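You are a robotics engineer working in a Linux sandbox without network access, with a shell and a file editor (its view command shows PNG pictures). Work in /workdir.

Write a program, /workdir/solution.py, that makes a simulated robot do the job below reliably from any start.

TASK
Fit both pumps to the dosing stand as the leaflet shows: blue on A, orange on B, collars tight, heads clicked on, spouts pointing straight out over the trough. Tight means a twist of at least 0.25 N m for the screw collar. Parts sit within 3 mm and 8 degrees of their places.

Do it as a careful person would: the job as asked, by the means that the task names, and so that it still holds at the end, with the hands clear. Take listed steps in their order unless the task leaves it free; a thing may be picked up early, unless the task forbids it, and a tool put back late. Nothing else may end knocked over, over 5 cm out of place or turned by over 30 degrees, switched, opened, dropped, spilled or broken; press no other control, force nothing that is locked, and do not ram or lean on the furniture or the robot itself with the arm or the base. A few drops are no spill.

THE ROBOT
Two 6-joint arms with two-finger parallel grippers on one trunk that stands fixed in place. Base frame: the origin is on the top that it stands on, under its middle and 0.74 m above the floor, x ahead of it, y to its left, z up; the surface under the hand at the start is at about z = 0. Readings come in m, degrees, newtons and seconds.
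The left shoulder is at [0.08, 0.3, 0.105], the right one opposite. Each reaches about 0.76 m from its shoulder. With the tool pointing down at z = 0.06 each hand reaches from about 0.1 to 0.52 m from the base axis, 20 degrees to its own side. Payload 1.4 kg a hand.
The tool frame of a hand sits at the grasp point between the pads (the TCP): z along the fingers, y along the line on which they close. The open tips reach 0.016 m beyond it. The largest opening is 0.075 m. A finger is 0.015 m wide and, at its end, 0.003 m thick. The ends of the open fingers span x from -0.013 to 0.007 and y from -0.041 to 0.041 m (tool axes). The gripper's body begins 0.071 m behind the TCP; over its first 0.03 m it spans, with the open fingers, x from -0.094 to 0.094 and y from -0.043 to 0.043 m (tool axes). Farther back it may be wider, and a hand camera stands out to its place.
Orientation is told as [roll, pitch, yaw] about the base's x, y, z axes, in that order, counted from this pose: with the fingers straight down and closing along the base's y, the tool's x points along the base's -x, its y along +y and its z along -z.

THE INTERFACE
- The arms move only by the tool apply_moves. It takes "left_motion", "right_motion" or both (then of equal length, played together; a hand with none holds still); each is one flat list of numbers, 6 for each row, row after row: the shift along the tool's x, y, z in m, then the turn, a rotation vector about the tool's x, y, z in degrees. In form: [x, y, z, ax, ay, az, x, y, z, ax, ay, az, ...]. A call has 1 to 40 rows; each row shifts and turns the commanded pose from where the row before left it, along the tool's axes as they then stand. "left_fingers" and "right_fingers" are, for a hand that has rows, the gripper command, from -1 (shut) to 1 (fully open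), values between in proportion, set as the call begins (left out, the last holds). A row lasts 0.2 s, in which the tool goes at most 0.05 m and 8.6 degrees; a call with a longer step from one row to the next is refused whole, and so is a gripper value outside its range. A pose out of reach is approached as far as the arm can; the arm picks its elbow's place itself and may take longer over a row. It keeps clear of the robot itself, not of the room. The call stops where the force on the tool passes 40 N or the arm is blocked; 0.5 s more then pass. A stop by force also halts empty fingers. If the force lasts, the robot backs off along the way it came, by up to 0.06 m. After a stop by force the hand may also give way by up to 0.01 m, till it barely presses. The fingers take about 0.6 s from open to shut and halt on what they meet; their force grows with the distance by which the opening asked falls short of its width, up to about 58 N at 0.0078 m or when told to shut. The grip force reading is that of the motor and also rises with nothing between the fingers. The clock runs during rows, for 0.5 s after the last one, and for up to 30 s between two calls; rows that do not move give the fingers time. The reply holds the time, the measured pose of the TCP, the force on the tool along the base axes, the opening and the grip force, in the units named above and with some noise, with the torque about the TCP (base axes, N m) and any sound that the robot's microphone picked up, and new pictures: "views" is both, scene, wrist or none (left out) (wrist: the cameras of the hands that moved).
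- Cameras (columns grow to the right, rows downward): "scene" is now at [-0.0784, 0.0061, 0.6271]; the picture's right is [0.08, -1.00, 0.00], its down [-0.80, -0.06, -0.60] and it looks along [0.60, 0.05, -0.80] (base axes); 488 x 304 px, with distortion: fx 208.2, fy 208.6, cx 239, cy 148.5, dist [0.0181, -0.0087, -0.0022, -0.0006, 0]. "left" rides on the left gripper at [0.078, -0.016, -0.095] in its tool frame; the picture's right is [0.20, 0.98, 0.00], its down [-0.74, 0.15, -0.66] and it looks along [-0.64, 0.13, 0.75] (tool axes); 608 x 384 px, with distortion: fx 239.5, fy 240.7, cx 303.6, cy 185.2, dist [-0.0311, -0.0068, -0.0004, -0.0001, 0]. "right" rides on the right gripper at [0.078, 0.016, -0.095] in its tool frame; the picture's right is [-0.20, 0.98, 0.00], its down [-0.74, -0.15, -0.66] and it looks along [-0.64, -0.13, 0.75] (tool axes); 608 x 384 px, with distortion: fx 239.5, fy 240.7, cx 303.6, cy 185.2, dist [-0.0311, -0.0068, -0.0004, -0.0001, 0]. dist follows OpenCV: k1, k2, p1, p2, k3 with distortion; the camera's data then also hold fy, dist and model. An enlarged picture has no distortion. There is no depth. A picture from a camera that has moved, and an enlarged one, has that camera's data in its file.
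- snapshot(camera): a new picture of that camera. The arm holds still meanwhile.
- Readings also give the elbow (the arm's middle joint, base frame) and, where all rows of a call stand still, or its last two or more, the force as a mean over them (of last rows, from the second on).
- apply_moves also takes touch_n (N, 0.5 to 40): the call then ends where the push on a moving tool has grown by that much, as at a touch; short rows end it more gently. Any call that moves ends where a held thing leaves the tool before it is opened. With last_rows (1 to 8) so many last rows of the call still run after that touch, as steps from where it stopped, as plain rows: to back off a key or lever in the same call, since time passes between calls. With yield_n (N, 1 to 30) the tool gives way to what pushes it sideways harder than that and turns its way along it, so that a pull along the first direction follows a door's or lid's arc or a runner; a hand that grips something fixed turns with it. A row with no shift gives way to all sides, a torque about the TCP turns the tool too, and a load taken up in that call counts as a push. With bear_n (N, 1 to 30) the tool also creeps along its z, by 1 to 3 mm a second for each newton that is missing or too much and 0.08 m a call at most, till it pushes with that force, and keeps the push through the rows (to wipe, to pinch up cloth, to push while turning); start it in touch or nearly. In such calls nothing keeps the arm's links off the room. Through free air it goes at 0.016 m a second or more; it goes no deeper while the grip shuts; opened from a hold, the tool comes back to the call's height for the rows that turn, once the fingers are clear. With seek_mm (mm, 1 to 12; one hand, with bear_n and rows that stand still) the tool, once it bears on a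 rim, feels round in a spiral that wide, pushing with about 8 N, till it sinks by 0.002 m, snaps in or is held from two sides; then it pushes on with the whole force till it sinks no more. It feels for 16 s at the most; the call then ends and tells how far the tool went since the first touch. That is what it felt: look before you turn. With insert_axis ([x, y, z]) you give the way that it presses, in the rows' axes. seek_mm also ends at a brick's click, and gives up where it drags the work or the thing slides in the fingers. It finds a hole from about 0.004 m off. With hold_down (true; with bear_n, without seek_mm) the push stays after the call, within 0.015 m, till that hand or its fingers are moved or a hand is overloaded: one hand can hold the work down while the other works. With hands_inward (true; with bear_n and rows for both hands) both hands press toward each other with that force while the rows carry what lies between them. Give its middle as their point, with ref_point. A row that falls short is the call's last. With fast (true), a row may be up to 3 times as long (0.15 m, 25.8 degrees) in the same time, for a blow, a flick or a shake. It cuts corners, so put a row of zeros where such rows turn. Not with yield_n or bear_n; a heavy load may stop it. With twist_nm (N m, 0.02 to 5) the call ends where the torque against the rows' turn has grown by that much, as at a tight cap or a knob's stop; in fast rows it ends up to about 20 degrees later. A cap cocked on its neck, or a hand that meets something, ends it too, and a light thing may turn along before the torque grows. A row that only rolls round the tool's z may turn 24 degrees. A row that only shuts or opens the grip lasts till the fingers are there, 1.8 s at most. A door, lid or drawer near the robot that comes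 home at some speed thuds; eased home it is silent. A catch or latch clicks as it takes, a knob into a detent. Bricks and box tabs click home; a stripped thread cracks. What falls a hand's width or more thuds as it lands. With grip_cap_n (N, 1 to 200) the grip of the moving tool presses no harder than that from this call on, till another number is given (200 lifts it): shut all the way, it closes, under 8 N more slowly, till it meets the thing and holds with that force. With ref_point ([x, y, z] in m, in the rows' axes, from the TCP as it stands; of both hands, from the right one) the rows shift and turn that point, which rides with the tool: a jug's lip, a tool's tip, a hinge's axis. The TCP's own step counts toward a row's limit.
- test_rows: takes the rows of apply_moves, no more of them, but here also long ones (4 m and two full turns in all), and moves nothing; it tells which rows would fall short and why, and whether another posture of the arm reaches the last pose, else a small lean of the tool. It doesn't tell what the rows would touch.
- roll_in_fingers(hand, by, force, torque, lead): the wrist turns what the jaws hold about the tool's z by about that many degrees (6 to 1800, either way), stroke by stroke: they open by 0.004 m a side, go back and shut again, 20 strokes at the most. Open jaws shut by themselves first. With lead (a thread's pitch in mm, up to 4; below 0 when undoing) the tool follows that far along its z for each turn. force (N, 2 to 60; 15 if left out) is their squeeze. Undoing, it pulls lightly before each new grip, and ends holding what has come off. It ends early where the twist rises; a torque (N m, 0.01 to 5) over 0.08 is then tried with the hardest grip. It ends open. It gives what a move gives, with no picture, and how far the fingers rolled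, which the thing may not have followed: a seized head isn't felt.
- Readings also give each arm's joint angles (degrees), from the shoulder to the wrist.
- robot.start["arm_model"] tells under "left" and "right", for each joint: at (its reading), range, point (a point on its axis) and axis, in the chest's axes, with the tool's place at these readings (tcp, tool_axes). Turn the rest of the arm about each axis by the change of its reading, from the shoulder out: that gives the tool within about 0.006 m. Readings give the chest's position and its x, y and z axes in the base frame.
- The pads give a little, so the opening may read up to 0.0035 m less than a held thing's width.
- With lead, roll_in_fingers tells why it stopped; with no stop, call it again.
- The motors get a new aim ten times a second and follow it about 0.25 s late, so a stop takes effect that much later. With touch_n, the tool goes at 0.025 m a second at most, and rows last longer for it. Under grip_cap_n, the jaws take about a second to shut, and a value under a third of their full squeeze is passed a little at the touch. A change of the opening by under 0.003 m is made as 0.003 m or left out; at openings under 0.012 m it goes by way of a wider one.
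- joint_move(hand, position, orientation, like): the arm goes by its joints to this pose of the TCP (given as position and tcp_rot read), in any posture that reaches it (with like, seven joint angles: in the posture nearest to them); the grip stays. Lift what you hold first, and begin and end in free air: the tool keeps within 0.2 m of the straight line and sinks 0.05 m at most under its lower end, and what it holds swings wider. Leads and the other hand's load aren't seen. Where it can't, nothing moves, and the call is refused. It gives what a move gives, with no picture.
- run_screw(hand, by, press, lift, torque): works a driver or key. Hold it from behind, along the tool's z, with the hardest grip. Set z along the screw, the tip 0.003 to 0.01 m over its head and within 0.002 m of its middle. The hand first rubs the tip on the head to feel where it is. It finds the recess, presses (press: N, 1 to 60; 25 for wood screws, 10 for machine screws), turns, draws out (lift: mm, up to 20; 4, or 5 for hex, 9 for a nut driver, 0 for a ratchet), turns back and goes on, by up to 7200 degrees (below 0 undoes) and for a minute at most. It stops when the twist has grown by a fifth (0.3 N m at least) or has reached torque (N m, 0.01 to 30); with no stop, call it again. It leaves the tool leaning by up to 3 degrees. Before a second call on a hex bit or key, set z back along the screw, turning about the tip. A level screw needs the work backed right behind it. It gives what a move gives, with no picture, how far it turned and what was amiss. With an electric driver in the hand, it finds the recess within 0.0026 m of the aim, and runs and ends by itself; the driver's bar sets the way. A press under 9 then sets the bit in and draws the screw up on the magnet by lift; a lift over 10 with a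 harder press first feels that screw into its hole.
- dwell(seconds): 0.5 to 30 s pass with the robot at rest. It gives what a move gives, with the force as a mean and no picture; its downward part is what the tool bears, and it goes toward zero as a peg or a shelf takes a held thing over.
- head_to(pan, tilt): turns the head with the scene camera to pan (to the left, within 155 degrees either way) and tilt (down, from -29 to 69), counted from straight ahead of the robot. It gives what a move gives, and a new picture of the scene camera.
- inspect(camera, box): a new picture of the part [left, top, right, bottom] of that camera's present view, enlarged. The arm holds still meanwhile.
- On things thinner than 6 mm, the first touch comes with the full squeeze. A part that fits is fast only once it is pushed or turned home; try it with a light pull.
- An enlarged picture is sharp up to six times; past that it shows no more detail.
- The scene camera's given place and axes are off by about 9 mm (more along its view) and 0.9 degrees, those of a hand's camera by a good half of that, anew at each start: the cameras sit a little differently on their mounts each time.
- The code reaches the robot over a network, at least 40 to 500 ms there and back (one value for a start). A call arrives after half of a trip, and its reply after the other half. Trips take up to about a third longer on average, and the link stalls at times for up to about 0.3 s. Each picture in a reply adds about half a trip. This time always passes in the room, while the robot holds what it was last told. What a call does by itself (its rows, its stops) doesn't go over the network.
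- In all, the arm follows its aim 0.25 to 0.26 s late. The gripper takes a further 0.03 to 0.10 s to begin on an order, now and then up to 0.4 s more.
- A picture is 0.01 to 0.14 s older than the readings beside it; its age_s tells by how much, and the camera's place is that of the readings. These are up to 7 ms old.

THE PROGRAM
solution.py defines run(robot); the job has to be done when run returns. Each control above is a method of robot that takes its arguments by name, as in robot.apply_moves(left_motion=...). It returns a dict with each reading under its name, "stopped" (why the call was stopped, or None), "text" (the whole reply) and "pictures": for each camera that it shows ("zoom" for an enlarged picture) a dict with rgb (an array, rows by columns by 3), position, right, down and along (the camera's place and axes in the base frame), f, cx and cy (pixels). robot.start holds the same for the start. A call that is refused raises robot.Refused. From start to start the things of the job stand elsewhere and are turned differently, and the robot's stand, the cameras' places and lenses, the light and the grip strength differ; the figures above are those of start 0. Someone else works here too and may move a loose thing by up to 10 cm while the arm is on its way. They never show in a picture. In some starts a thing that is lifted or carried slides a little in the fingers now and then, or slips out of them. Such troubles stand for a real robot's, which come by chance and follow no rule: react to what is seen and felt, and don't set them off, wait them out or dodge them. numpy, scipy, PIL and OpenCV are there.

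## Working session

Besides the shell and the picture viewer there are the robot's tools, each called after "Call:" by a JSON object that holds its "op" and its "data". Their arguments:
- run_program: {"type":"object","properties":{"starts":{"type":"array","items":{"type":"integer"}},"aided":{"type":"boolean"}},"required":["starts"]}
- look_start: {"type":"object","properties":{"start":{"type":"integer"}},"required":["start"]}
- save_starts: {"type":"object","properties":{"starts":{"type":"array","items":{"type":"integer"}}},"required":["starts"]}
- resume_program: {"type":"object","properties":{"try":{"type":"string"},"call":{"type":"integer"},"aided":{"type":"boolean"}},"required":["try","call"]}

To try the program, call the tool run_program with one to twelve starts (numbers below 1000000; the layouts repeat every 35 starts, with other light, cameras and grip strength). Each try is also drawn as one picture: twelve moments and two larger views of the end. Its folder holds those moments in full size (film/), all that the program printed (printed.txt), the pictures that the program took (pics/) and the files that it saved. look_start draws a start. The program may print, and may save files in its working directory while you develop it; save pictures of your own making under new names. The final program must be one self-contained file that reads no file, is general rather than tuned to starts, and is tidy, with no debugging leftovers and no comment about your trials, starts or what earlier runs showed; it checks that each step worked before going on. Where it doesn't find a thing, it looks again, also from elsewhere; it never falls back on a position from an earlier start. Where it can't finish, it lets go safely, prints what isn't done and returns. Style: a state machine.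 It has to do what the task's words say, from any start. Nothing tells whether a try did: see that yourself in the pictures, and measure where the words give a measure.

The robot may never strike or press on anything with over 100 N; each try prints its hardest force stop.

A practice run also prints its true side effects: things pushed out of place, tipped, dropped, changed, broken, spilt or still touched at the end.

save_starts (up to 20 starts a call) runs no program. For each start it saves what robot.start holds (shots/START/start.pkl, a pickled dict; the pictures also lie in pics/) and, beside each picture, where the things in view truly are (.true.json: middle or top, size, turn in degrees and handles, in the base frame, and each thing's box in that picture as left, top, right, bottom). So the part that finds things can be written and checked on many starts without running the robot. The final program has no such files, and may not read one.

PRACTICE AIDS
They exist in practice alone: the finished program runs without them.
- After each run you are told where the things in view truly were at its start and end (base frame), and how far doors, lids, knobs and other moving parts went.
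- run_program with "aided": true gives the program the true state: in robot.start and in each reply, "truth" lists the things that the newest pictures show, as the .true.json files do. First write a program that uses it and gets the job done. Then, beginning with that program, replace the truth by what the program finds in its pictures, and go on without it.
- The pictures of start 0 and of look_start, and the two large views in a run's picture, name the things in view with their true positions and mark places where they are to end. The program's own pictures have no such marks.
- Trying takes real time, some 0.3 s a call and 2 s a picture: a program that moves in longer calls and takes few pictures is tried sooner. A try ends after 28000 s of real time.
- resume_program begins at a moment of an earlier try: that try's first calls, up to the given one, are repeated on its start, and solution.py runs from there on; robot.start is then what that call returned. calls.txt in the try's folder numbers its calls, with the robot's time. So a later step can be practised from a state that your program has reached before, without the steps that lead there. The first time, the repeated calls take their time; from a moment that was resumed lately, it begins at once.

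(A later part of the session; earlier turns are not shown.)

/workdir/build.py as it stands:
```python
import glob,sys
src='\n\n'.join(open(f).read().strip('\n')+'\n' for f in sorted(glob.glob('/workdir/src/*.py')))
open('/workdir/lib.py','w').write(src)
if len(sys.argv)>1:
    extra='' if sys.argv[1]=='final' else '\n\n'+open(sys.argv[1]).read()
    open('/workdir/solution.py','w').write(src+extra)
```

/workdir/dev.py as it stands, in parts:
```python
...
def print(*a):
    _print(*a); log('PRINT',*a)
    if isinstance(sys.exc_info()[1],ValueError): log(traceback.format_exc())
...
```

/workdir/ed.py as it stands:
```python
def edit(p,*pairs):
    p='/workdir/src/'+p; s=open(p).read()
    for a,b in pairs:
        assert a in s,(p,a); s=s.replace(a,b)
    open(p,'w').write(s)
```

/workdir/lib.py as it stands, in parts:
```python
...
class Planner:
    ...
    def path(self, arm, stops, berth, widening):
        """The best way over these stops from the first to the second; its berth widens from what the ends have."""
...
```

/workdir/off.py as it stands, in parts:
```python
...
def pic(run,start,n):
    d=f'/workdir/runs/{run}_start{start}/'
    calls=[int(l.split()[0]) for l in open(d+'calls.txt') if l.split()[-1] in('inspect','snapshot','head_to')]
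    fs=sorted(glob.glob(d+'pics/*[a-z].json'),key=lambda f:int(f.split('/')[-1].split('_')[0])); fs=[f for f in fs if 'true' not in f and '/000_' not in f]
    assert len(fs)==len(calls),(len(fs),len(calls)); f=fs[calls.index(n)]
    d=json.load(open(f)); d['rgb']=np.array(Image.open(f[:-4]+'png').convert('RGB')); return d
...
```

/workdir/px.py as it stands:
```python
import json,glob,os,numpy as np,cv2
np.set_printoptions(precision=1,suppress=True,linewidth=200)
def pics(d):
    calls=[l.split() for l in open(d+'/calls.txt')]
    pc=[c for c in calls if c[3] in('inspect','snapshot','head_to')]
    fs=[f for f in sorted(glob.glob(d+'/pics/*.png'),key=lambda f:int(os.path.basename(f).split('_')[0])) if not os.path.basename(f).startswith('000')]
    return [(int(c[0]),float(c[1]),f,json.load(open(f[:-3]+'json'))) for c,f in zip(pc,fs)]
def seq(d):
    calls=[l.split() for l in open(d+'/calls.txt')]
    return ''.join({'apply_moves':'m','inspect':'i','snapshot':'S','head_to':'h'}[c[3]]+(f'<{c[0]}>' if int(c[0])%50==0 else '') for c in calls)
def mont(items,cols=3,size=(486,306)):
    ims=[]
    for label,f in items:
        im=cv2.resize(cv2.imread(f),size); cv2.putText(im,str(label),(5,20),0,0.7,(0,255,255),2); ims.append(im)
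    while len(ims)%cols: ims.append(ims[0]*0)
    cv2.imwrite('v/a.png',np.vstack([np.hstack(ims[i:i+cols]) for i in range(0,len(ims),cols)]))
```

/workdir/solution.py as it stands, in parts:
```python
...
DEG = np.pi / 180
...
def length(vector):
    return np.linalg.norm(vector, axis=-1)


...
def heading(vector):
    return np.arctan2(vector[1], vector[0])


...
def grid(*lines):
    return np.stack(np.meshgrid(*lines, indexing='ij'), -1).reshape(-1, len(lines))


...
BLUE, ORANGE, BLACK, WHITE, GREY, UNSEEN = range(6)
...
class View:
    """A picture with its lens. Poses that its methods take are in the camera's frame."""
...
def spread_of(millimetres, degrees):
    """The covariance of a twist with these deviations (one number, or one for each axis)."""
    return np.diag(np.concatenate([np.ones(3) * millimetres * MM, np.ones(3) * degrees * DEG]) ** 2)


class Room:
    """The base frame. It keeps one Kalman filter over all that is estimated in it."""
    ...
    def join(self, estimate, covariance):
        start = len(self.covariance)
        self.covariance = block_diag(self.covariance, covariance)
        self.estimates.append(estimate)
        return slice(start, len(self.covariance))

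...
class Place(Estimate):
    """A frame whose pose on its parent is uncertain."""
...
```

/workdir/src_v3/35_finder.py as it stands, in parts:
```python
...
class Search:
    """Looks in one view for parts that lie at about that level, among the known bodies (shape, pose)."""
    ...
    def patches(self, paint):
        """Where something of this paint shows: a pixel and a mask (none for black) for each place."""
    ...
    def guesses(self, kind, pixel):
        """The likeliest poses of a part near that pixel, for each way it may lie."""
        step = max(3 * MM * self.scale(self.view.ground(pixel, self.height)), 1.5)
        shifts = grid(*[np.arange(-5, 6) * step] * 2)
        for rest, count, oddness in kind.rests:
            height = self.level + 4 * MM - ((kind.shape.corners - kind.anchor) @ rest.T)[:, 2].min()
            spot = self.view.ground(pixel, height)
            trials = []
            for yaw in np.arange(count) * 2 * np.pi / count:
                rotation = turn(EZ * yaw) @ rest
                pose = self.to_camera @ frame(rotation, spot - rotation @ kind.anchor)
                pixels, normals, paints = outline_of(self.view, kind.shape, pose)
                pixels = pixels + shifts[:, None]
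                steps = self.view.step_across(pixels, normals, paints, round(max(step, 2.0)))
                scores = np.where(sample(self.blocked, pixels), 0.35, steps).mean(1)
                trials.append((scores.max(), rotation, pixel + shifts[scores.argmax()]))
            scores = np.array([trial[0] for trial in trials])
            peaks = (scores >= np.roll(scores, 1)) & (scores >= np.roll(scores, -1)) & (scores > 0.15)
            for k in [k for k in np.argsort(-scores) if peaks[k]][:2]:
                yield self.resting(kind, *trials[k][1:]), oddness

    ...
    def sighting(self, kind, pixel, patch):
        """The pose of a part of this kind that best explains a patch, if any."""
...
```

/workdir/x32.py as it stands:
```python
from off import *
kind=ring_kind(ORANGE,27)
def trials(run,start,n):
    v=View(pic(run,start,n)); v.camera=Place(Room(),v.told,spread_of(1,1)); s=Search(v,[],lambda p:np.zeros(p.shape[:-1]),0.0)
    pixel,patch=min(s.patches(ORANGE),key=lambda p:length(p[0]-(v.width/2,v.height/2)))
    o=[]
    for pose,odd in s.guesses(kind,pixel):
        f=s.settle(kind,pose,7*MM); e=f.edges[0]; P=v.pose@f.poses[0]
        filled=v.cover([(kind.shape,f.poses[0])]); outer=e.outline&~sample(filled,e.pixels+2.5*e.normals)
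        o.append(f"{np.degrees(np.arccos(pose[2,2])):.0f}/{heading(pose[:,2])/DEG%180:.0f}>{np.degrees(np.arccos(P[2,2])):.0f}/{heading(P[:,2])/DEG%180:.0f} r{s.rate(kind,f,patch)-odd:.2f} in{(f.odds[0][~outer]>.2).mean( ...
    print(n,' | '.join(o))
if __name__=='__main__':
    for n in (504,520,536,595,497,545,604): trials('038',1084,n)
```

```bash
cd /workdir && cat > x33.py <<'EOF'
from x32 import *
import px,multiprocessing as mp
def best(a):
    run,start,n=a
    v=View(pic(run,start,n)); v.camera=Place(Room(),v.told,spread_of(1,1)); s=Search(v,[],lambda p:np.zeros(p.shape[:-1]),0.0)
    pixel,patch=min(s.patches(ORANGE),key=lambda p:length(p[0]-(v.width/2,v.height/2)))
    g=s.sighting(kind,pixel,patch); P=g.pose
    return f"{n}:{np.degrees(np.arccos(abs(P[2,2]))):.0f}/{heading(P[:,2])/DEG%180:.0f} r{g.score:.2f}"
print(' | '.join(mp.Pool(6).map(best,[('038',1084,n) for n in (504,520,536,552,579,595,497,513,529,545,588,604)])))
EOF
echo before; OMP_NUM_THREADS=1 python3 x33.py; python3 - <<'EOF'
from ed import edit
edit('35_finder.py',
("""        shifts = grid(*[np.arange(-5, 6) * step] * 2)
""","""        shifts = grid(*[np.arange(-5, 6) * step] * 2)
        kept = 5 if kind.name == 'ring' else 2    # A ring's ends are alike, so each of its poses turns up twice.
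"""),
("if peaks[k]][:2]:","if peaks[k]][:kept]:"))
EOF
python3 build.py; echo after; OMP_NUM_THREADS=1 python3 x33.py; cmp solution.py final_v4.py
```

```text
before
504:16/136 r0.80 | 520:16/139 r0.80 | 536:17/139 r0.80 | 552:13/135 r0.79 | 579:14/135 r0.80 | 595:15/134 r0.81 | 497:18/143 r0.61 | 513:29/66 r0.61 | 529:23/24 r0.51 | 545:46/63 r0.40 | 588:14/151 r0.59 | 604:85/146 r0.75
after
504:89/150 r0.97 | 520:90/150 r0.97 | 536:90/150 r0.97 | 552:90/150 r0.96 | 579:90/150 r0.97 | 595:90/150 r0.97 | 497:89/151 r0.94 | 513:89/151 r0.91 | 529:89/152 r0.85 | 545:46/63 r0.40 | 588:89/151 r0.91 | 604:85/146 r0.75
```

```bash
cd /workdir && python3 build.py final && cp solution.py final_v5.py && diff final_v4.py final_v5.py; grep -n -i -E "truth|open\(|pickle|/workdir" solution.py; awk 'length>120' solution.py | wc -l; python3 -c "import solution; print('ok')"; wc -l solution.py
```

```text
802a803
>         kept = 5 if kind.name == 'ring' else 2    # A ring's ends are alike, so each of its poses turns up twice.
817c818
<             for k in [k for k in np.argsort(-scores) if peaks[k]][:2]:
---
>             for k in [k for k in np.argsort(-scores) if peaks[k]][:kept]:
0
ok
2370 solution.py
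```

Call:
{"op": "run_program", "data": {"starts": [1434,1423,1404,1415,1429,1420,1430,1426,1419,1402,1418,1425]}}

```text
start 1434: the program ran to its end; ended at 963 s after 552 calls; force stops 0; side effects: none; picture: runs/039_start1434/film.png
truly, at the start (base frame, m): dosing stand middle [0.22, -0.07, 0.057], turned 42.0 degrees; blue pump barrel middle [0.214, 0.279, 0.02], turned -165.0 degrees; blue stroke ring middle [0.321, -0.256, 0.014], turned 173.0 degrees; orange pump barrel middle [0.286, -0.373, 0.022], turned 175.0 degrees; orange stroke ring middle [0.406, 0.248, 0.013], turned -87.0 degrees; screw collar middle [0.203, 0.126, 0.018], turned 161.0 degrees; blue pump head middle [0.312, 0.254, 0.022], turned -36.0 degrees; screw collar middle [0.215, -0.367, 0.018], turned 34.0 degrees; orange pump head middle [0.384, -0.423, 0.022], turned 25.0 degrees; second pump parts board middle [0.282, -0.338, 0.055], turned -83.0 degrees; first pump parts board middle [0.284, 0.189, 0.055], turned -88.0 degrees; pump leaflet middle [0.572, -0.1, 0.133], turned -98.0 degrees
truly, at the end (base frame, m): dosing stand middle [0.22, -0.07, 0.057], turned 42.0 degrees; blue pump barrel middle [0.159, -0.085, 0.094], turned 53.0 degrees; blue stroke ring middle [0.159, -0.085, 0.127], turned 25.0 degrees; orange pump barrel middle [0.247, -0.005, 0.094], turned -159.0 degrees; orange stroke ring middle [0.247, -0.005, 0.134], turned -136.0 degrees; screw collar middle [0.247, -0.005, 0.111], turned 110.0 degrees; blue pump head middle [0.177, -0.106, 0.178], turned 42.0 degrees; screw collar middle [0.158, -0.085, 0.111], turned 143.0 degrees; orange pump head middle [0.265, -0.025, 0.178], turned 41.0 degrees; second pump parts board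 middle [0.282, -0.338, 0.055], turned -83.0 degrees; first pump parts board middle [0.284, 0.189, 0.055], turned -88.0 degrees
Both pumps are fitted.

start 1423: the program ran to its end; ended at 1133 s after 583 calls; force stops 0; side effects: none; picture: runs/039_start1423/film.png
truly, at the start (base frame, m): dosing stand middle [0.302, -0.133, 0.057], turned -4.0 degrees; blue pump barrel middle [0.421, 0.125, 0.022], turned 11.0 degrees; orange pump barrel middle [0.347, -0.321, 0.022], turned -30.0 degrees; orange stroke ring middle [0.444, 0.242, 0.013], turned 160.0 degrees; screw collar middle [0.267, 0.222, 0.018], turned -106.0 degrees; blue pump head middle [0.342, 0.028, 0.022], turned 11.0 degrees; screw collar middle [0.241, -0.345, 0.018], turned 173.0 degrees; orange pump head middle [0.448, -0.419, 0.022], turned 133.0 degrees; second pump parts board middle [0.337, -0.394, 0.055], turned -86.0 degrees; first pump parts board middle [0.331, 0.134, 0.055], turned -96.0 degrees; pump leaflet middle [0.598, -0.118, 0.133], turned -88.0 degrees
truly, at the end (base frame, m): dosing stand middle [0.302, -0.133, 0.057], turned -4.0 degrees; blue pump barrel middle [0.248, -0.099, 0.094], turned 8.0 degrees; blue stroke ring middle [0.249, -0.099, 0.127], turned -145.0 degrees; orange pump barrel middle [0.367, -0.108, 0.094], turned 115.0 degrees; orange stroke ring middle [0.367, -0.108, 0.134], turned -151.0 degrees; screw collar middle [0.368, -0.108, 0.111], turned -164.0 degrees; blue pump head middle [0.247, -0.126, 0.177], turned -3.0 degrees; screw collar middle [0.248, -0.099, 0.111], turned -119.0 degrees; orange pump head middle [0.365, -0.135, 0.178], turned -5.0 degrees; second pump parts board middle [0.337, -0.394, 0.055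], turned -86.0 degrees
Both pumps are fitted.

start 1404: the program ran to its end; ended at 962 s after 566 calls; force stops 0; side effects: none; picture: runs/039_start1404/film.png
truly, at the start (base frame, m): dosing stand middle [0.306, -0.005, 0.057], turned -157.0 degrees; blue pump barrel middle [0.414, 0.145, 0.024], turned 141.0 degrees; blue stroke ring middle [0.448, -0.331, 0.014], turned -92.0 degrees; orange pump barrel middle [0.352, -0.178, 0.022], turned 95.0 degrees; orange stroke ring middle [0.468, 0.26, 0.013], turned -90.0 degrees; screw collar middle [0.23, 0.171, 0.016], turned -77.0 degrees; blue pump head middle [0.29, 0.317, 0.022], turned 113.0 degrees; screw collar middle [0.235, -0.227, 0.017], turned 38.0 degrees; orange pump head middle [0.379, -0.295, 0.022], turned -152.0 degrees; second pump parts board middle [0.345, -0.26, 0.055], turned -81.0 degrees; first pump parts board middle [0.34, 0.225, 0.055], turned -90.0 degrees; pump leaflet middle [0.602, -0.014, 0.133], turned -90.0 degrees
truly, at the end (base frame, m): dosing stand middle [0.306, -0.005, 0.057], turned -157.0 degrees; blue pump barrel middle [0.37, -0.011, 0.094], turned 58.0 degrees; blue stroke ring middle [0.37, -0.011, 0.127], turned -43.0 degrees; orange pump barrel middle [0.259, -0.058, 0.094], turned 68.0 degrees; orange stroke ring middle [0.26, -0.059, 0.134], turned 136.0 degrees; screw collar middle [0.369, -0.011, 0.111], turned -143.0 degrees; blue pump head middle [0.36, 0.014, 0.177], turned -159.0 degrees; screw collar middle [0.259, -0.057, 0.111], turned 99.0 degrees; orange pump head middle [0.249, -0.033, 0.177], turned -157.0 degrees; second pump parts board middle [0.345, -0.26, 0.055], turned -81.0 degrees; first pump parts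 board middle [0.34, 0.225, 0.055], turned -90.0 degrees
Both pumps are fitted.

start 1415: the program ran to its end; ended at 1033 s after 669 calls; force stops 0; side effects: none; picture: runs/039_start1415/film.png
truly, at the start (base frame, m): dosing stand middle [0.278, -0.031, 0.057], turned -162.0 degrees; blue pump barrel middle [0.427, 0.166, 0.022], turned -15.0 degrees; blue stroke ring middle [0.245, -0.362, 0.014], turned -76.0 degrees; orange pump barrel middle [0.419, -0.236, 0.022], turned 0.0 degrees; orange stroke ring middle [0.361, 0.35, 0.013], turned -170.0 degrees; screw collar middle [0.275, 0.141, 0.018], turned 95.0 degrees; blue pump head middle [0.294, 0.281, 0.022], turned -176.0 degrees; screw collar middle [0.231, -0.295, 0.018], turned 122.0 degrees; orange pump head middle [0.386, -0.395, 0.012], turned 36.0 degrees; second pump parts board middle [0.325, -0.27, 0.055], turned -86.0 degrees; first pump parts board middle [0.33, 0.225, 0.055], turned -84.0 degrees; pump leaflet middle [0.618, 0.034, 0.133], turned -97.0 degrees
truly, at the end (base frame, m): dosing stand middle [0.278, -0.031, 0.057], turned -162.0 degrees; blue pump barrel middle [0.341, -0.042, 0.094], turned 35.0 degrees; blue stroke ring middle [0.341, -0.042, 0.127], turned -97.0 degrees; orange pump barrel middle [0.227, -0.08, 0.094], turned 154.0 degrees; orange stroke ring middle [0.227, -0.079, 0.134], turned 96.0 degrees; screw collar middle [0.227, -0.079, 0.111], turned 41.0 degrees; blue pump head middle [0.333, -0.016, 0.177], turned -164.0 degrees; screw collar middle [0.341, -0.042, 0.111], turned -156.0 degrees; orange pump head middle [0.219, -0.054, 0.177], turned -162.0 degrees; second pump parts board middle [0.325, -0.27, 0.055], turned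 -86.0 degrees; first pump parts board middle [0.33, 0.225, 0.055], turned -84.0 degrees
Setback with the barrel of the orange pump: not found where expected: left board
Setback with the head of the orange pump: not found where expected: orange head
Setback with the head of the orange pump: not found where expected: orange head
Setback with the head of the orange pump: not found where expected: orange head
Setback with the head of the orange pump: not found where expected: orange head
Setback with the head of the orange pump: not found where expected: orange head
Setback with the head of the orange pump: not found where expected: orange head
Setback with the head of the orange pump: not found where expected: orange head
Setback with the head of the orange pump: not found where expected: orange head
Setback with the head of the orange pump: not found where expected: orange head
Setback with the head of the orange pump: not found where expected: orange head
Both pumps are fitted.

start 1429: the program ran to its end; ended at 944 s after 516 calls; force stops 0; side effects: none; picture: runs/039_start1429/film.png
truly, at the start (base frame, m): dosing stand middle [0.267, 0.073, 0.057], turned -94.0 degrees; blue pump barrel middle [0.382, 0.236, 0.021], turned 170.0 degrees; blue stroke ring middle [0.342, -0.265, 0.012], turned -166.0 degrees; orange pump barrel middle [0.326, -0.169, 0.022], turned 77.0 degrees; orange stroke ring middle [0.258, 0.404, 0.022], turned 49.0 degrees; screw collar middle [0.24, 0.28, 0.018], turned -90.0 degrees; blue pump head middle [0.326, 0.363, 0.022], turned 158.0 degrees; screw collar middle [0.264, -0.121, 0.018], turned -157.0 degrees; orange pump head middle [0.256, -0.249, 0.022], turned -2.0 degrees; first pump parts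 board middle [0.29, 0.325, 0.055], turned -90.0 degrees; second pump parts board middle [0.29, -0.165, 0.055], turned -90.0 degrees; pump leaflet middle [0.548, 0.147, 0.133], turned -91.0 degrees
truly, at the end (base frame, m): dosing stand middle [0.267, 0.072, 0.057], turned -94.0 degrees; blue pump barrel middle [0.302, 0.126, 0.094], turned 45.0 degrees; blue stroke ring middle [0.302, 0.125, 0.127], turned -21.0 degrees; orange pump barrel middle [0.292, 0.006, 0.094], turned 134.0 degrees; orange stroke ring middle [0.292, 0.006, 0.134], turned -32.0 degrees; screw collar middle [0.301, 0.126, 0.111], turned -163.0 degrees; blue pump head middle [0.274, 0.128, 0.177], turned -95.0 degrees; screw collar middle [0.292, 0.006, 0.111], turned -153.0 degrees; orange pump head middle [0.264, 0.008, 0.177], turned -95.0 degrees; first pump parts board middle [0.29, 0.325, 0.055], turned -90.0 degrees
Setback with the collar of the orange pump: not found where expected: collar
Both pumps are fitted.

start 1420: the program ran to its end; ended at 986 s after 509 calls; force stops 0; side effects: none; picture: runs/039_start1420/film.png
truly, at the start (base frame, m): dosing stand middle [0.275, -0.014, 0.057], turned -84.0 degrees; blue pump barrel middle [0.278, 0.161, 0.022], turned 84.0 degrees; blue stroke ring middle [0.237, -0.335, 0.012], turned -67.0 degrees; orange pump barrel middle [0.499, -0.221, 0.014], turned -157.0 degrees; orange stroke ring middle [0.335, 0.346, 0.013], turned -8.0 degrees; screw collar middle [0.261, 0.278, 0.018], turned 45.0 degrees; blue pump head middle [0.428, 0.343, 0.015], turned -127.0 degrees; screw collar middle [0.303, -0.202, 0.018], turned -38.0 degrees; orange pump head middle [0.39, -0.337, 0.022], turned 119.0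 degrees; second pump parts board middle [0.343, -0.259, 0.055], turned -91.0 degrees; first pump parts board middle [0.34, 0.225, 0.055], turned -90.0 degrees; pump leaflet middle [0.606, -0.006, 0.133], turned -91.0 degrees
truly, at the end (base frame, m): dosing stand middle [0.275, -0.014, 0.057], turned -84.0 degrees; blue pump barrel middle [0.299, 0.045, 0.094], turned 32.0 degrees; blue stroke ring middle [0.298, 0.045, 0.127], turned 130.0 degrees; orange pump barrel middle [0.312, -0.074, 0.094], turned -100.0 degrees; orange stroke ring middle [0.312, -0.074, 0.134], turned -111.0 degrees; screw collar middle [0.299, 0.045, 0.111], turned -36.0 degrees; blue pump head middle [0.272, 0.042, 0.177], turned -84.0 degrees; screw collar middle [0.312, -0.074, 0.111], turned -33.0 degrees; orange pump head middle [0.285, -0.077, 0.177], turned -84.0 degrees; second pump parts board middle [0.343, -0.259, 0.055], turned -91.0 degrees; first pump parts board middle [0.34, 0.225, 0.055], turned -90.0 degrees
Both pumps are fitted.

start 1430: the program ran to its end; ended at 889 s after 545 calls; force stops 0; side effects: none; picture: runs/039_start1430/film.png
truly, at the start (base frame, m): dosing stand middle [0.277, 0.084, 0.057], turned 153.0 degrees; blue pump barrel middle [0.416, 0.267, 0.09], turned -160.0 degrees; blue stroke ring middle [0.279, -0.253, 0.014], turned -21.0 degrees; orange pump barrel middle [0.35, -0.162, 0.022], turned 91.0 degrees; orange stroke ring middle [0.346, 0.285, 0.022], turned -127.0 degrees; screw collar middle [0.29, 0.28, 0.018], turned -90.0 degrees; blue pump head middle [0.358, 0.439, 0.017], turned -144.0 degrees; screw collar middle [0.287, -0.095, 0.018], turned -168.0 degrees; orange pump head middle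 [0.423, -0.256, 0.014], turned 139.0 degrees; first pump parts board middle [0.34, 0.325, 0.055], turned -90.0 degrees; second pump parts board middle [0.34, -0.165, 0.055], turned -90.0 degrees; pump leaflet middle [0.606, 0.063, 0.133], turned -83.0 degrees
truly, at the end (base frame, m): dosing stand middle [0.277, 0.084, 0.057], turned 153.0 degrees; blue pump barrel middle [0.314, 0.031, 0.094], turned 142.0 degrees; blue stroke ring middle [0.313, 0.031, 0.127], turned -90.0 degrees; orange pump barrel middle [0.207, 0.086, 0.094], turned 152.0 degrees; orange stroke ring middle [0.207, 0.087, 0.134], turned -179.0 degrees; screw collar middle [0.314, 0.031, 0.111], turned -165.0 degrees; blue pump head middle [0.326, 0.055, 0.178], turned 153.0 degrees; screw collar middle [0.207, 0.086, 0.111], turned -162.0 degrees; orange pump head middle [0.22, 0.111, 0.178], turned 153.0 degrees; first pump parts board middle [0.34, 0.325, 0.055], turned -90.0 degrees
Both pumps are fitted.

start 1426: the program ran to its end; ended at 1190 s after 583 calls; force stops 0; side effects: none; picture: runs/039_start1426/film.png
truly, at the start (base frame, m): dosing stand middle [0.33, 0.08, 0.057], turned -90.0 degrees; blue pump barrel middle [0.401, 0.263, 0.022], turned 139.0 degrees; blue stroke ring middle [0.351, -0.127, 0.014], turned -171.0 degrees; orange pump barrel middle [0.498, -0.127, 0.014], turned -11.0 degrees; orange stroke ring middle [0.416, 0.321, 0.022], turned 46.0 degrees; screw collar middle [0.293, 0.256, 0.018], turned 125.0 degrees; blue pump head middle [0.358, 0.446, 0.017], turned 171.0 degrees; screw collar middle [0.273, -0.101, 0.018], turned 103.0 degrees; orange pump head middle [0.387, -0.2, 0.022], turned 111.0 degrees; first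 pump parts board middle [0.332, 0.329, 0.055], turned -92.0 degrees; second pump parts board middle [0.34, -0.165, 0.055], turned -90.0 degrees; pump leaflet middle [0.598, 0.131, 0.133], turned -87.0 degrees
truly, at the end (base frame, m): dosing stand middle [0.329, 0.08, 0.057], turned -90.0 degrees; blue pump barrel middle [0.359, 0.135, 0.094], turned 49.0 degrees; blue stroke ring middle [0.358, 0.135, 0.127], turned 180.0 degrees; orange pump barrel middle [0.359, 0.016, 0.094], turned -20.0 degrees; orange stroke ring middle [0.358, 0.015, 0.134], turned -50.0 degrees; screw collar middle [0.36, 0.136, 0.111], turned 90.0 degrees; blue pump head middle [0.332, 0.135, 0.177], turned -90.0 degrees; screw collar middle [0.359, 0.016, 0.111], turned 81.0 degrees; orange pump head middle [0.331, 0.016, 0.177], turned -91.0 degrees; first pump parts board middle [0.332, 0.329, 0.055], turned -92.0 degrees
Both pumps are fitted.

start 1419: the program ran to its end; ended at 904 s after 533 calls; force stops 0; side effects: none; picture: runs/039_start1419/film.png
truly, at the start (base frame, m): dosing stand middle [0.275, 0.023, 0.057], turned 150.0 degrees; blue pump barrel middle [0.375, 0.255, 0.022], turned 128.0 degrees; blue stroke ring middle [0.257, -0.139, 0.014], turned 131.0 degrees; orange pump barrel middle [0.451, -0.153, 0.019], turned 49.0 degrees; orange stroke ring middle [0.322, 0.392, 0.013], turned -171.0 degrees; screw collar middle [0.292, 0.224, 0.018], turned -87.0 degrees; blue pump head middle [0.274, 0.286, 0.022], turned -98.0 degrees; screw collar middle [0.25, -0.313, 0.015], turned -99.0 degrees; orange pump head middle [0.423, -0.307, 0.022], turned -76.0 degrees; first pump parts board middle [0.34, 0.272, 0.055], turned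 -87.0 degrees; second pump parts board middle [0.345, -0.211, 0.055], turned -89.0 degrees; pump leaflet middle [0.574, 0.039, 0.133], turned -89.0 degrees
truly, at the end (base frame, m): dosing stand middle [0.275, 0.023, 0.057], turned 150.0 degrees; blue pump barrel middle [0.308, -0.03, 0.094], turned 18.0 degrees; blue stroke ring middle [0.308, -0.03, 0.127], turned 132.0 degrees; orange pump barrel middle [0.205, 0.029, 0.094], turned 57.0 degrees; orange stroke ring middle [0.204, 0.03, 0.134], turned -47.0 degrees; screw collar middle [0.309, -0.031, 0.111], turned -146.0 degrees; blue pump head middle [0.322, -0.007, 0.178], turned 150.0 degrees; screw collar middle [0.204, 0.029, 0.111], turned 20.0 degrees; orange pump head middle [0.218, 0.053, 0.177], turned 150.0 degrees; first pump parts board middle [0.34, 0.272, 0.055], turned -87.0 degrees
Both pumps are fitted.

start 1402: the program ran to its end; ended at 880 s after 569 calls; force stops 0; side effects: none; picture: runs/039_start1402/film.png
truly, at the start (base frame, m): dosing stand middle [0.23, 0.006, 0.057], turned -166.0 degrees; blue pump barrel middle [0.33, 0.261, 0.022], turned -121.0 degrees; blue stroke ring middle [0.23, -0.18, 0.011], turned -115.0 degrees; orange pump barrel middle [0.291, -0.3, 0.022], turned -15.0 degrees; orange stroke ring middle [0.353, 0.188, 0.022], turned 171.0 degrees; screw collar middle [0.267, 0.158, 0.018], turned -102.0 degrees; blue pump head middle [0.433, 0.293, 0.022], turned 72.0 degrees; screw collar middle [0.345, -0.161, 0.016], turned 97.0 degrees; orange pump head middle [0.425, -0.299, 0.022], turned 40.0 degrees; second pump parts board middle [0.336, -0.267, 0.055], turned -89.0 degrees; first pump parts board middle [0.34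, 0.225, 0.055], turned -90.0 degrees; pump leaflet middle [0.606, 0.012, 0.133], turned -90.0 degrees
truly, at the end (base frame, m): dosing stand middle [0.231, 0.006, 0.057], turned -166.0 degrees; blue pump barrel middle [0.292, -0.011, 0.094], turned -51.0 degrees; blue stroke ring middle [0.292, -0.011, 0.127], turned 152.0 degrees; orange pump barrel middle [0.176, -0.039, 0.094], turned 113.0 degrees; orange stroke ring middle [0.176, -0.038, 0.134], turned 124.0 degrees; screw collar middle [0.292, -0.01, 0.111], turned -135.0 degrees; blue pump head middle [0.285, 0.016, 0.178], turned -166.0 degrees; screw collar middle [0.176, -0.038, 0.111], turned 108.0 degrees; orange pump head middle [0.17, -0.012, 0.178], turned -166.0 degrees; second pump parts board middle [0.337, -0.267, 0.055], turned -89.0 degrees; first pump parts board middle [0.34, 0.225, 0.055], turned -90.0 degrees
Both pumps are fitted.

start 1418: the program ran to its end; ended at 932 s after 645 calls; force stops 0; side effects: none; picture: runs/039_start1418/film.png
truly, at the start (base frame, m): dosing stand middle [0.294, -0.146, 0.057], turned -161.0 degrees; blue pump barrel middle [0.362, 0.055, 0.022], turned -126.0 degrees; blue stroke ring middle [0.315, -0.404, 0.014], turned 151.0 degrees; orange pump barrel middle [0.24, -0.466, 0.02], turned 172.0 degrees; orange stroke ring middle [0.28, 0.2, 0.022], turned -93.0 degrees; screw collar middle [0.432, 0.048, 0.018], turned 82.0 degrees; blue pump head middle [0.231, 0.076, 0.022], turned -53.0 degrees; screw collar middle [0.323, -0.341, 0.018], turned 8.0 degrees; orange pump head middle [0.43, -0.435, 0.025], turned -84.0 degrees; second pump parts board middle [0.34, -0.365, 0.055], turned -90.0 degrees; first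 pump parts board middle [0.34, 0.125, 0.055], turned -90.0 degrees; pump leaflet middle [0.601, -0.2, 0.133], turned -88.0 degrees
truly, at the end (base frame, m): dosing stand middle [0.294, -0.146, 0.057], turned -161.0 degrees; blue pump barrel middle [0.357, -0.156, 0.094], turned 166.0 degrees; blue stroke ring middle [0.358, -0.156, 0.127], turned -178.0 degrees; orange pump barrel middle [0.243, -0.195, 0.094], turned 85.0 degrees; orange stroke ring middle [0.243, -0.195, 0.134], turned -126.0 degrees; screw collar middle [0.243, -0.195, 0.111], turned 35.0 degrees; blue pump head middle [0.349, -0.13, 0.177], turned -162.0 degrees; screw collar middle [0.357, -0.157, 0.111], turned 9.0 degrees; orange pump head middle [0.235, -0.169, 0.178], turned -161.0 degrees; second pump parts board middle [0.34, -0.365, 0.055], turned -90.0 degrees
Setback with the collar of the orange pump: it catches on its way down
Setback with the ring of the orange pump: not found where expected: left board
Both pumps are fitted.

start 1425: the program ran to its end; ended at 948 s after 523 calls; force stops 0; side effects: none; picture: runs/039_start1425/film.png
truly, at the start (base frame, m): dosing stand middle [0.197, -0.065, 0.057], turned -20.0 degrees; blue pump barrel middle [0.291, 0.167, 0.022], turned 13.0 degrees; blue stroke ring middle [0.367, -0.364, 0.014], turned -48.0 degrees; orange pump barrel middle [0.273, -0.341, 0.022], turned 109.0 degrees; orange stroke ring middle [0.272, 0.112, 0.022], turned 79.0 degrees; screw collar middle [0.279, 0.28, 0.016], turned 82.0 degrees; blue pump head middle [0.383, 0.273, 0.022], turned 135.0 degrees; screw collar middle [0.301, -0.222, 0.018], turned -100.0 degrees; second pump parts board middle [0.281, -0.295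, 0.055], turned -91.0 degrees; first pump parts board middle [0.29, 0.175, 0.055], turned -90.0 degrees; pump leaflet middle [0.533, -0.012, 0.133], turned -93.0 degrees
truly, at the end (base frame, m): dosing stand middle [0.197, -0.065, 0.057], turned -20.0 degrees; blue pump barrel middle [0.154, -0.018, 0.094], turned 82.0 degrees; blue stroke ring middle [0.154, -0.019, 0.127], turned 54.0 degrees; orange pump barrel middle [0.267, -0.059, 0.094], turned 124.0 degrees; orange stroke ring middle [0.267, -0.058, 0.134], turned 70.0 degrees; screw collar middle [0.154, -0.018, 0.111], turned -65.0 degrees; blue pump head middle [0.145, -0.044, 0.177], turned -19.0 degrees; screw collar middle [0.267, -0.059, 0.111], turned -46.0 degrees; orange pump head middle [0.258, -0.085, 0.177], turned -20.0 degrees; second pump parts board middle [0.281, -0.295, 0.055], turned -91.0 degrees
Both pumps are fitted.
```

```bash
cd /workdir && OMP_NUM_THREADS=1 timeout 500 python3 x31.py 039 2>&1 | tail -30; cat px.py | head -60
```

```text
039 1402: 1.5 3.4 | 039 1404: 3.7[4,-0 z0.3] 3.8[4,-0 z0.6] | 039 1415: 2.5 3.4 | 039 1418: 0.8 1.7 | 039 1419: 1.5 0.8 | 039 1420: 0.6 1.2 | 039 1423: 4.9[-5,1 z0.1] 2.1 | 039 1425: 1.8 2.5 | 039 1426: 0.9 1.3 | 039 1429: 1.7 2.0 | 039 1430: 0.6 0.7 | 039 1434: 0.8 1.4
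import json,glob,os,numpy as np,cv2
np.set_printoptions(precision=1,suppress=True,linewidth=200)
def pics(d):
    calls=[l.split() for l in open(d+'/calls.txt')]
    pc=[c for c in calls if c[3] in('inspect','snapshot','head_to')]
    fs=[f for f in sorted(glob.glob(d+'/pics/*.png'),key=lambda f:int(os.path.basename(f).split('_')[0])) if not os.path.basename(f).startswith('000')]
    return [(int(c[0]),float(c[1]),f,json.load(open(f[:-3]+'json'))) for c,f in zip(pc,fs)]
def seq(d):
    calls=[l.split() for l in open(d+'/calls.txt')]
    return ''.join({'apply_moves':'m','inspect':'i','snapshot':'S','head_to':'h'}[c[3]]+(f'<{c[0]}>' if int(c[0])%50==0 else '') for c in calls)
def mont(items,cols=3,size=(486,306)):
    ims=[]
    for label,f in items:
        im=cv2.resize(cv2.imread(f),size); cv2.putText(im,str(label),(5,20),0,0.7,(0,255,255),2); ims.append(im)
    while len(ims)%cols: ims.append(ims[0]*0)
    cv2.imwrite('v/a.png',np.vstack([np.hstack(ims[i:i+cols]) for i in range(0,len(ims),cols)]))
```

View /workdir/runs/039_start1415/film.png

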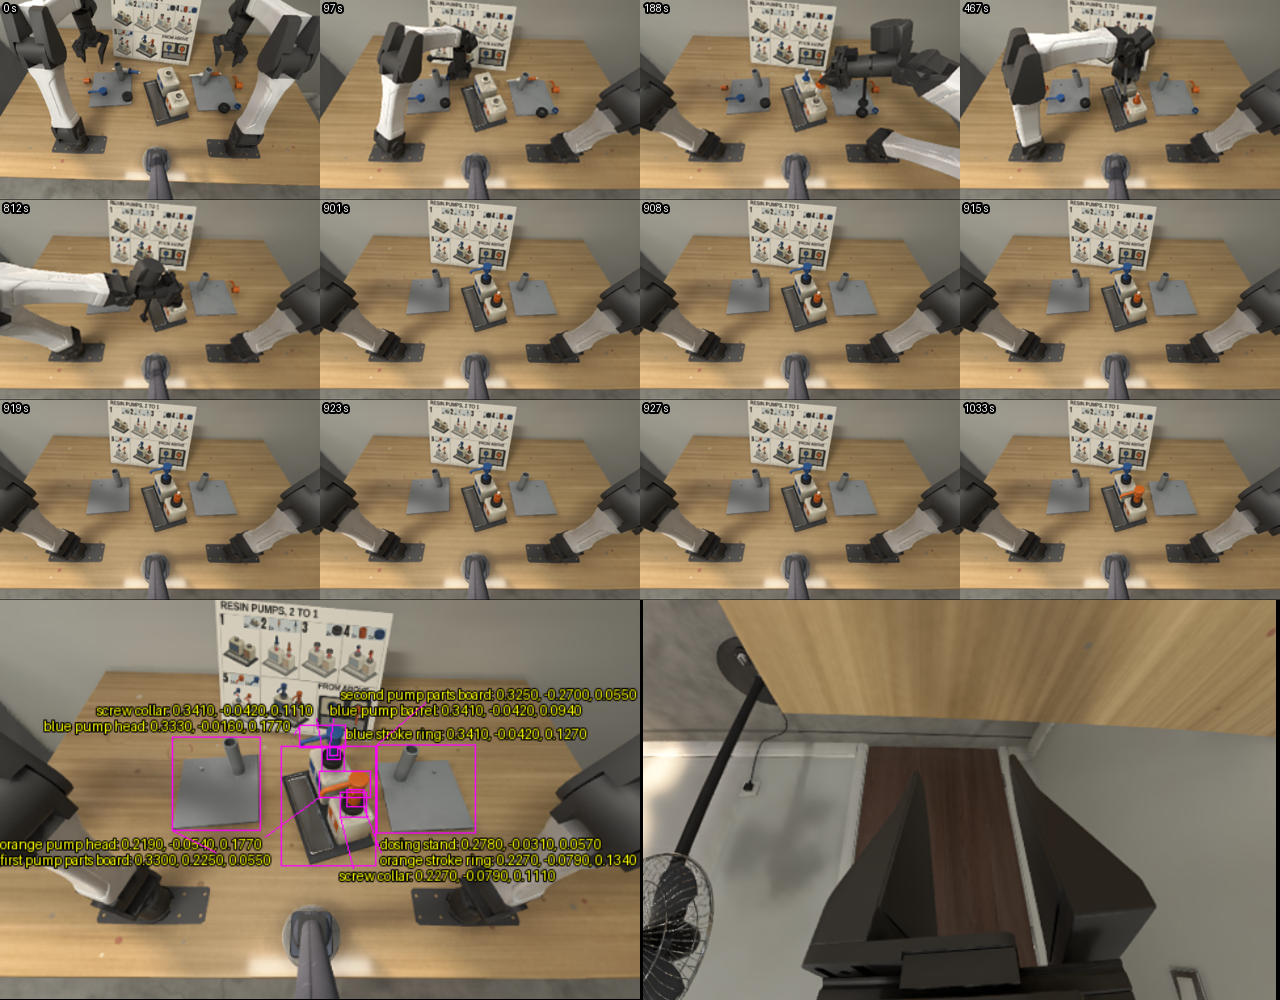

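```bash
cd /workdir && python3 - <<'E'
from px import *
d='runs/039_start1415'
P=pics(d)
for c,t,f,j in P:
    if 885<t<975: print(c,t,os.path.basename(f),np.array(j['position']).round(2).tolist(),np.array(j['along']).round(2).tolist(),round(j['f']))
E
ls src; grep -n "def \|^class " src/70_job.py
```

```text
520 888.5 569_zoom.png [0.36, -0.32, 0.17] [-0.01, -0.5, -0.87] 650
522 890.1 571_scene.png [-0.08, -0.0, 0.62] [0.55, -0.0, -0.84] 228
524 894.8 573_scene.png [-0.08, -0.0, 0.62] [0.55, -0.0, -0.84] 228
525 895.1 574_zoom.png [-0.08, -0.0, 0.62] [0.55, -0.0, -0.84] 513
526 895.3 575_zoom.png [-0.08, -0.0, 0.62] [0.55, -0.0, -0.84] 514
527 895.5 576_zoom.png [-0.08, -0.0, 0.62] [0.55, -0.0, -0.84] 516
528 896.1 577_scene.png [-0.08, -0.0, 0.62] [0.55, -0.0, -0.84] 228
529 896.5 578_zoom.png [0.13, -0.45, 0.27] [0.12, -0.86, -0.5] 650
531 898.0 580_scene.png [-0.08, -0.0, 0.62] [0.55, -0.0, -0.84] 228
532 898.3 581_scene.png [-0.08, -0.0, 0.62] [0.55, -0.0, -0.84] 228
533 898.5 582_zoom.png [-0.08, -0.0, 0.62] [0.55, -0.0, -0.84] 514
534 898.8 583_zoom.png [-0.08, -0.0, 0.62] [0.55, -0.0, -0.84] 514
535 899.0 584_zoom.png [-0.08, -0.0, 0.62] [0.55, -0.0, -0.84] 516
536 899.6 585_scene.png [-0.08, -0.0, 0.62] [0.55, -0.0, -0.84] 228
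537 899.9 586_zoom.png [0.13, -0.45, 0.27] [0.12, -0.85, -0.5] 650
539 901.5 588_scene.png [-0.08, -0.0, 0.62] [0.55, -0.0, -0.84] 228
540 901.7 589_scene.png [-0.08, -0.0, 0.62] [0.55, -0.0, -0.84] 228
541 902.0 590_zoom.png [-0.08, -0.0, 0.62] [0.55, -0.0, -0.84] 514
542 902.2 591_zoom.png [-0.08, -0.0, 0.62] [0.55, -0.0, -0.84] 514
543 902.4 592_zoom.png [-0.08, -0.0, 0.62] [0.55, -0.0, -0.84] 516
544 903.0 593_scene.png [-0.08, -0.0, 0.62] [0.55, -0.0, -0.84] 228
545 903.3 594_zoom.png [0.13, -0.45, 0.27] [0.12, -0.85, -0.5] 650
547 904.9 596_scene.png [-0.08, -0.0, 0.62] [0.55, -0.0, -0.84] 228
548 905.2 597_scene.png [-0.08, -0.0, 0.62] [0.55, -0.0, -0.84] 228
549 905.4 598_zoom.png [-0.08, -0.0, 0.62] [0.55, -0.0, -0.84] 514
550 905.6 599_zoom.png [-0.08, -0.0, 0.62] [0.55, -0.0, -0.84] 514
551 905.8 600_zoom.png [-0.08, -0.0, 0.62] [0.55, -0.0, -0.84] 516
552 906.5 601_scene.png [-0.08, -0.0, 0.62] [0.55, -0.0, -0.84] 228
553 906.8 602_zoom.png [0.13, -0.45, 0.27] [0.12, -0.85, -0.5] 650
555 908.4 604_scene.png [-0.08, -0.0, 0.62] [0.55, -0.0, -0.84] 228
556 908.6 605_scene.png [-0.08, -0.0, 0.62] [0.55, -0.0, -0.84] 228
557 908.9 606_zoom.png [-0.08, -0.0, 0.62] [0.55, -0.0, -0.84] 514
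558 909.1 607_zoom.png [-0.08, -0.0, 0.62] [0.55, -0.0, -0.84] 514
559 909.3 608_zoom.png [-0.08, -0.0, 0.62] [0.55, -0.0, -0.84] 516
560 909.9 609_scene.png [-0.08, -0.0, 0.62] [0.55, -0.0, -0.84] 228
561 910.2 610_zoom.png [0.13, -0.45, 0.27] [0.12, -0.85, -0.51] 650
563 911.7 612_scene.png [-0.08, -0.0, 0.62] [0.55, -0.0, -0.84] 228
564 912.0 613_scene.png [-0.08, -0.0, 0.62] [0.55, -0.0, -0.84] 228
565 912.2 614_zoom.png [-0.08, -0.0, 0.62] [0.55, -0.0, -0.84] 514
566 912.5 615_zoom.png [-0.08, -0.0, 0.62] [0.55, -0.0, -0.84] 514
567 912.7 616_zoom.png [-0.08, -0.0, 0.62] [0.55, -0.0, -0.84] 517
568 913.2 617_scene.png [-0.08, -0.0, 0.62] [0.55, -0.0, -0.84] 228
569 913.6 618_zoom.png [0.13, -0.45, 0.27] [0.12, -0.85, -0.51] 650
571 915.1 620_scene.png [-0.08, -0.0, 0.62] [0.55, -0.0, -0.84] 228
572 915.4 621_scene.png [-0.08, -0.0, 0.62] [0.55, -0.0, -0.84] 228
573 915.7 622_zoom.png [-0.08, -0.0, 0.62] [0.55, -0.0, -0.84] 514
574 915.9 623_zoom.png [-0.08, -0.0, 0.62] [0.55, -0.0, -0.84] 514
575 916.1 624_zoom.png [-0.08, -0.0, 0.62] [0.55, -0.0, -0.84] 517
576 916.6 625_scene.png [-0.08, -0.0, 0.62] [0.55, -0.0, -0.84] 228
577 917.0 626_zoom.png [0.13, -0.45, 0.27] [0.12, -0.85, -0.51] 650
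579 918.5 628_scene.png [-0.08, -0.0, 0.62] [0.55, -0.0, -0.84] 228
580 918.7 629_scene.png [-0.08, -0.0, 0.62] [0.55, -0.0, -0.84] 228
581 919.0 630_zoom.png [-0.08, -0.0, 0.62] [0.55, -0.0, -0.84] 514
582 919.2 631_zoom.png [-0.08, -0.0, 0.62] [0.55, -0.0, -0.84] 514
583 919.4 632_zoom.png [-0.08, -0.0, 0.62] [0.55, -0.0, -0.84] 517
584 920.0 633_scene.png [-0.08, -0.0, 0.62] [0.55, -0.0, -0.84] 228
585 920.4 634_zoom.png [0.13, -0.45, 0.27] [0.12, -0.85, -0.51] 650
587 921.9 636_scene.png [-0.08, -0.0, 0.62] [0.55, -0.0, -0.84] 228
588 922.2 637_scene.png [-0.08, -0.0, 0.62] [0.55, -0.0, -0.84] 228
589 922.5 638_zoom.png [-0.08, -0.0, 0.62] [0.55, -0.0, -0.84] 514
590 922.7 639_zoom.png [-0.08, -0.0, 0.62] [0.55, -0.0, -0.84] 514
591 922.9 640_zoom.png [-0.08, -0.0, 0.62] [0.55, -0.0, -0.84] 517
592 923.5 641_scene.png [-0.08, -0.0, 0.62] [0.55, -0.0, -0.84] 228
593 923.8 642_zoom.png [0.13, -0.45, 0.26] [0.12, -0.85, -0.51] 650
595 925.3 644_scene.png [-0.08, -0.0, 0.62] [0.55, -0.0, -0.84] 228
596 925.6 645_scene.png [-0.08, -0.0, 0.62] [0.55, -0.0, -0.84] 228
597 925.9 646_zoom.png [-0.08, -0.0, 0.62] [0.55, -0.0, -0.84] 514
598 926.1 647_zoom.png [-0.08, -0.0, 0.62] [0.55, -0.0, -0.84] 514
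599 926.3 648_zoom.png [-0.08, -0.0, 0.62] [0.55, -0.0, -0.84] 517
600 926.9 649_scene.png [-0.08, -0.0, 0.62] [0.55, -0.0, -0.84] 228
601 927.3 650_zoom.png [0.13, -0.45, 0.26] [0.12, -0.85, -0.51] 650
603 948.8 652_zoom.png [0.32, -0.35, 0.1] [-0.54, -0.82, -0.2] 684
604 949.2 653_right.png [0.32, -0.35, 0.1] [-0.54, -0.82, -0.2] 240
609 955.0 658_zoom.png [0.32, -0.35, 0.1] [-0.54, -0.82, -0.19] 736
612 964.7 661_right.png [0.21, -0.44, 0.19] [0.08, -0.27, -0.96] 240
613 965.0 662_zoom.png [0.21, -0.44, 0.19] [0.08, -0.27, -0.96] 851
616 967.5 665_zoom.png [0.22, -0.45, 0.15] [0.08, -0.28, -0.96] 631
620 972.2 669_zoom.png [0.23, -0.44, 0.19] [0.08, -0.29, -0.95] 629
10_geometry.py
20_mesh.py
25_models.py
27_robot_model.py
30_vision.py
35_finder.py
40_belief.py
45_arm.py
50_scene.py
60_planner.py
70_job.py
16:class Step:
19:    def __init__(self, scene, name, paint):
33:    def seat(self):
36:    def assume(self, part, height):
41:    def accepts(self, misfit):
47:    def __str__(self):
51:class Job:
54:    def __init__(self, robot):
63:    def advance(self):
75:    def begin(self):
85:    def search(self):
96:    def choose(self):
124:    def approach(self):
145:    def shove(self):
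155:    def grasp(self):
167:    def lift(self):
175:    def carry(self):
187:    def set_aside(self):
194:    def fit_barrel(self):
203:    def fit_collar(self):
211:    def fit_ring(self):
220:    def fit_head(self):
236:    def press(self):
249:    def turn_head(self):
258:    def release(self):
266:    def check(self):
288:    def take_collar(self):
297:    def screw(self):
321:    def tighten(self):
341:    def recover(self):
359:    def review(self):
370:    def give_up(self):
378:    def finish(self):
392:    def tool_over_seat(self, height, offset=(0, 0)):
397:    def point_of_part(self, height):
400:    def misfit(self):
406:    def height(self):
409:    def stroke_poses(self):
413:    def align(self, height, level, tolerance, offset=(0, 0)):
417:    def lower_to(self, height, shortfall=8 * MM):
422:    def pass_pin(self):
428:    def enter(self):
440:    def lay_down(self, seatings, looking=True):
462:    def slacken(self, millimetres, degrees):
472:    def find_in_hand(self, millimetres, degrees):
476:    def find_on_pump(self):
486:    def look_at_pump(self, cameras):
497:    def watch(self, also_from_head=True):
502:    def heed(self, verdicts, needed=None):
512:    def search_with(self, arms):
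519:    def withdraw(self):
525:    def travel(self, arm, pose):
538:    def park(self, arm):
544:def run(robot):
```

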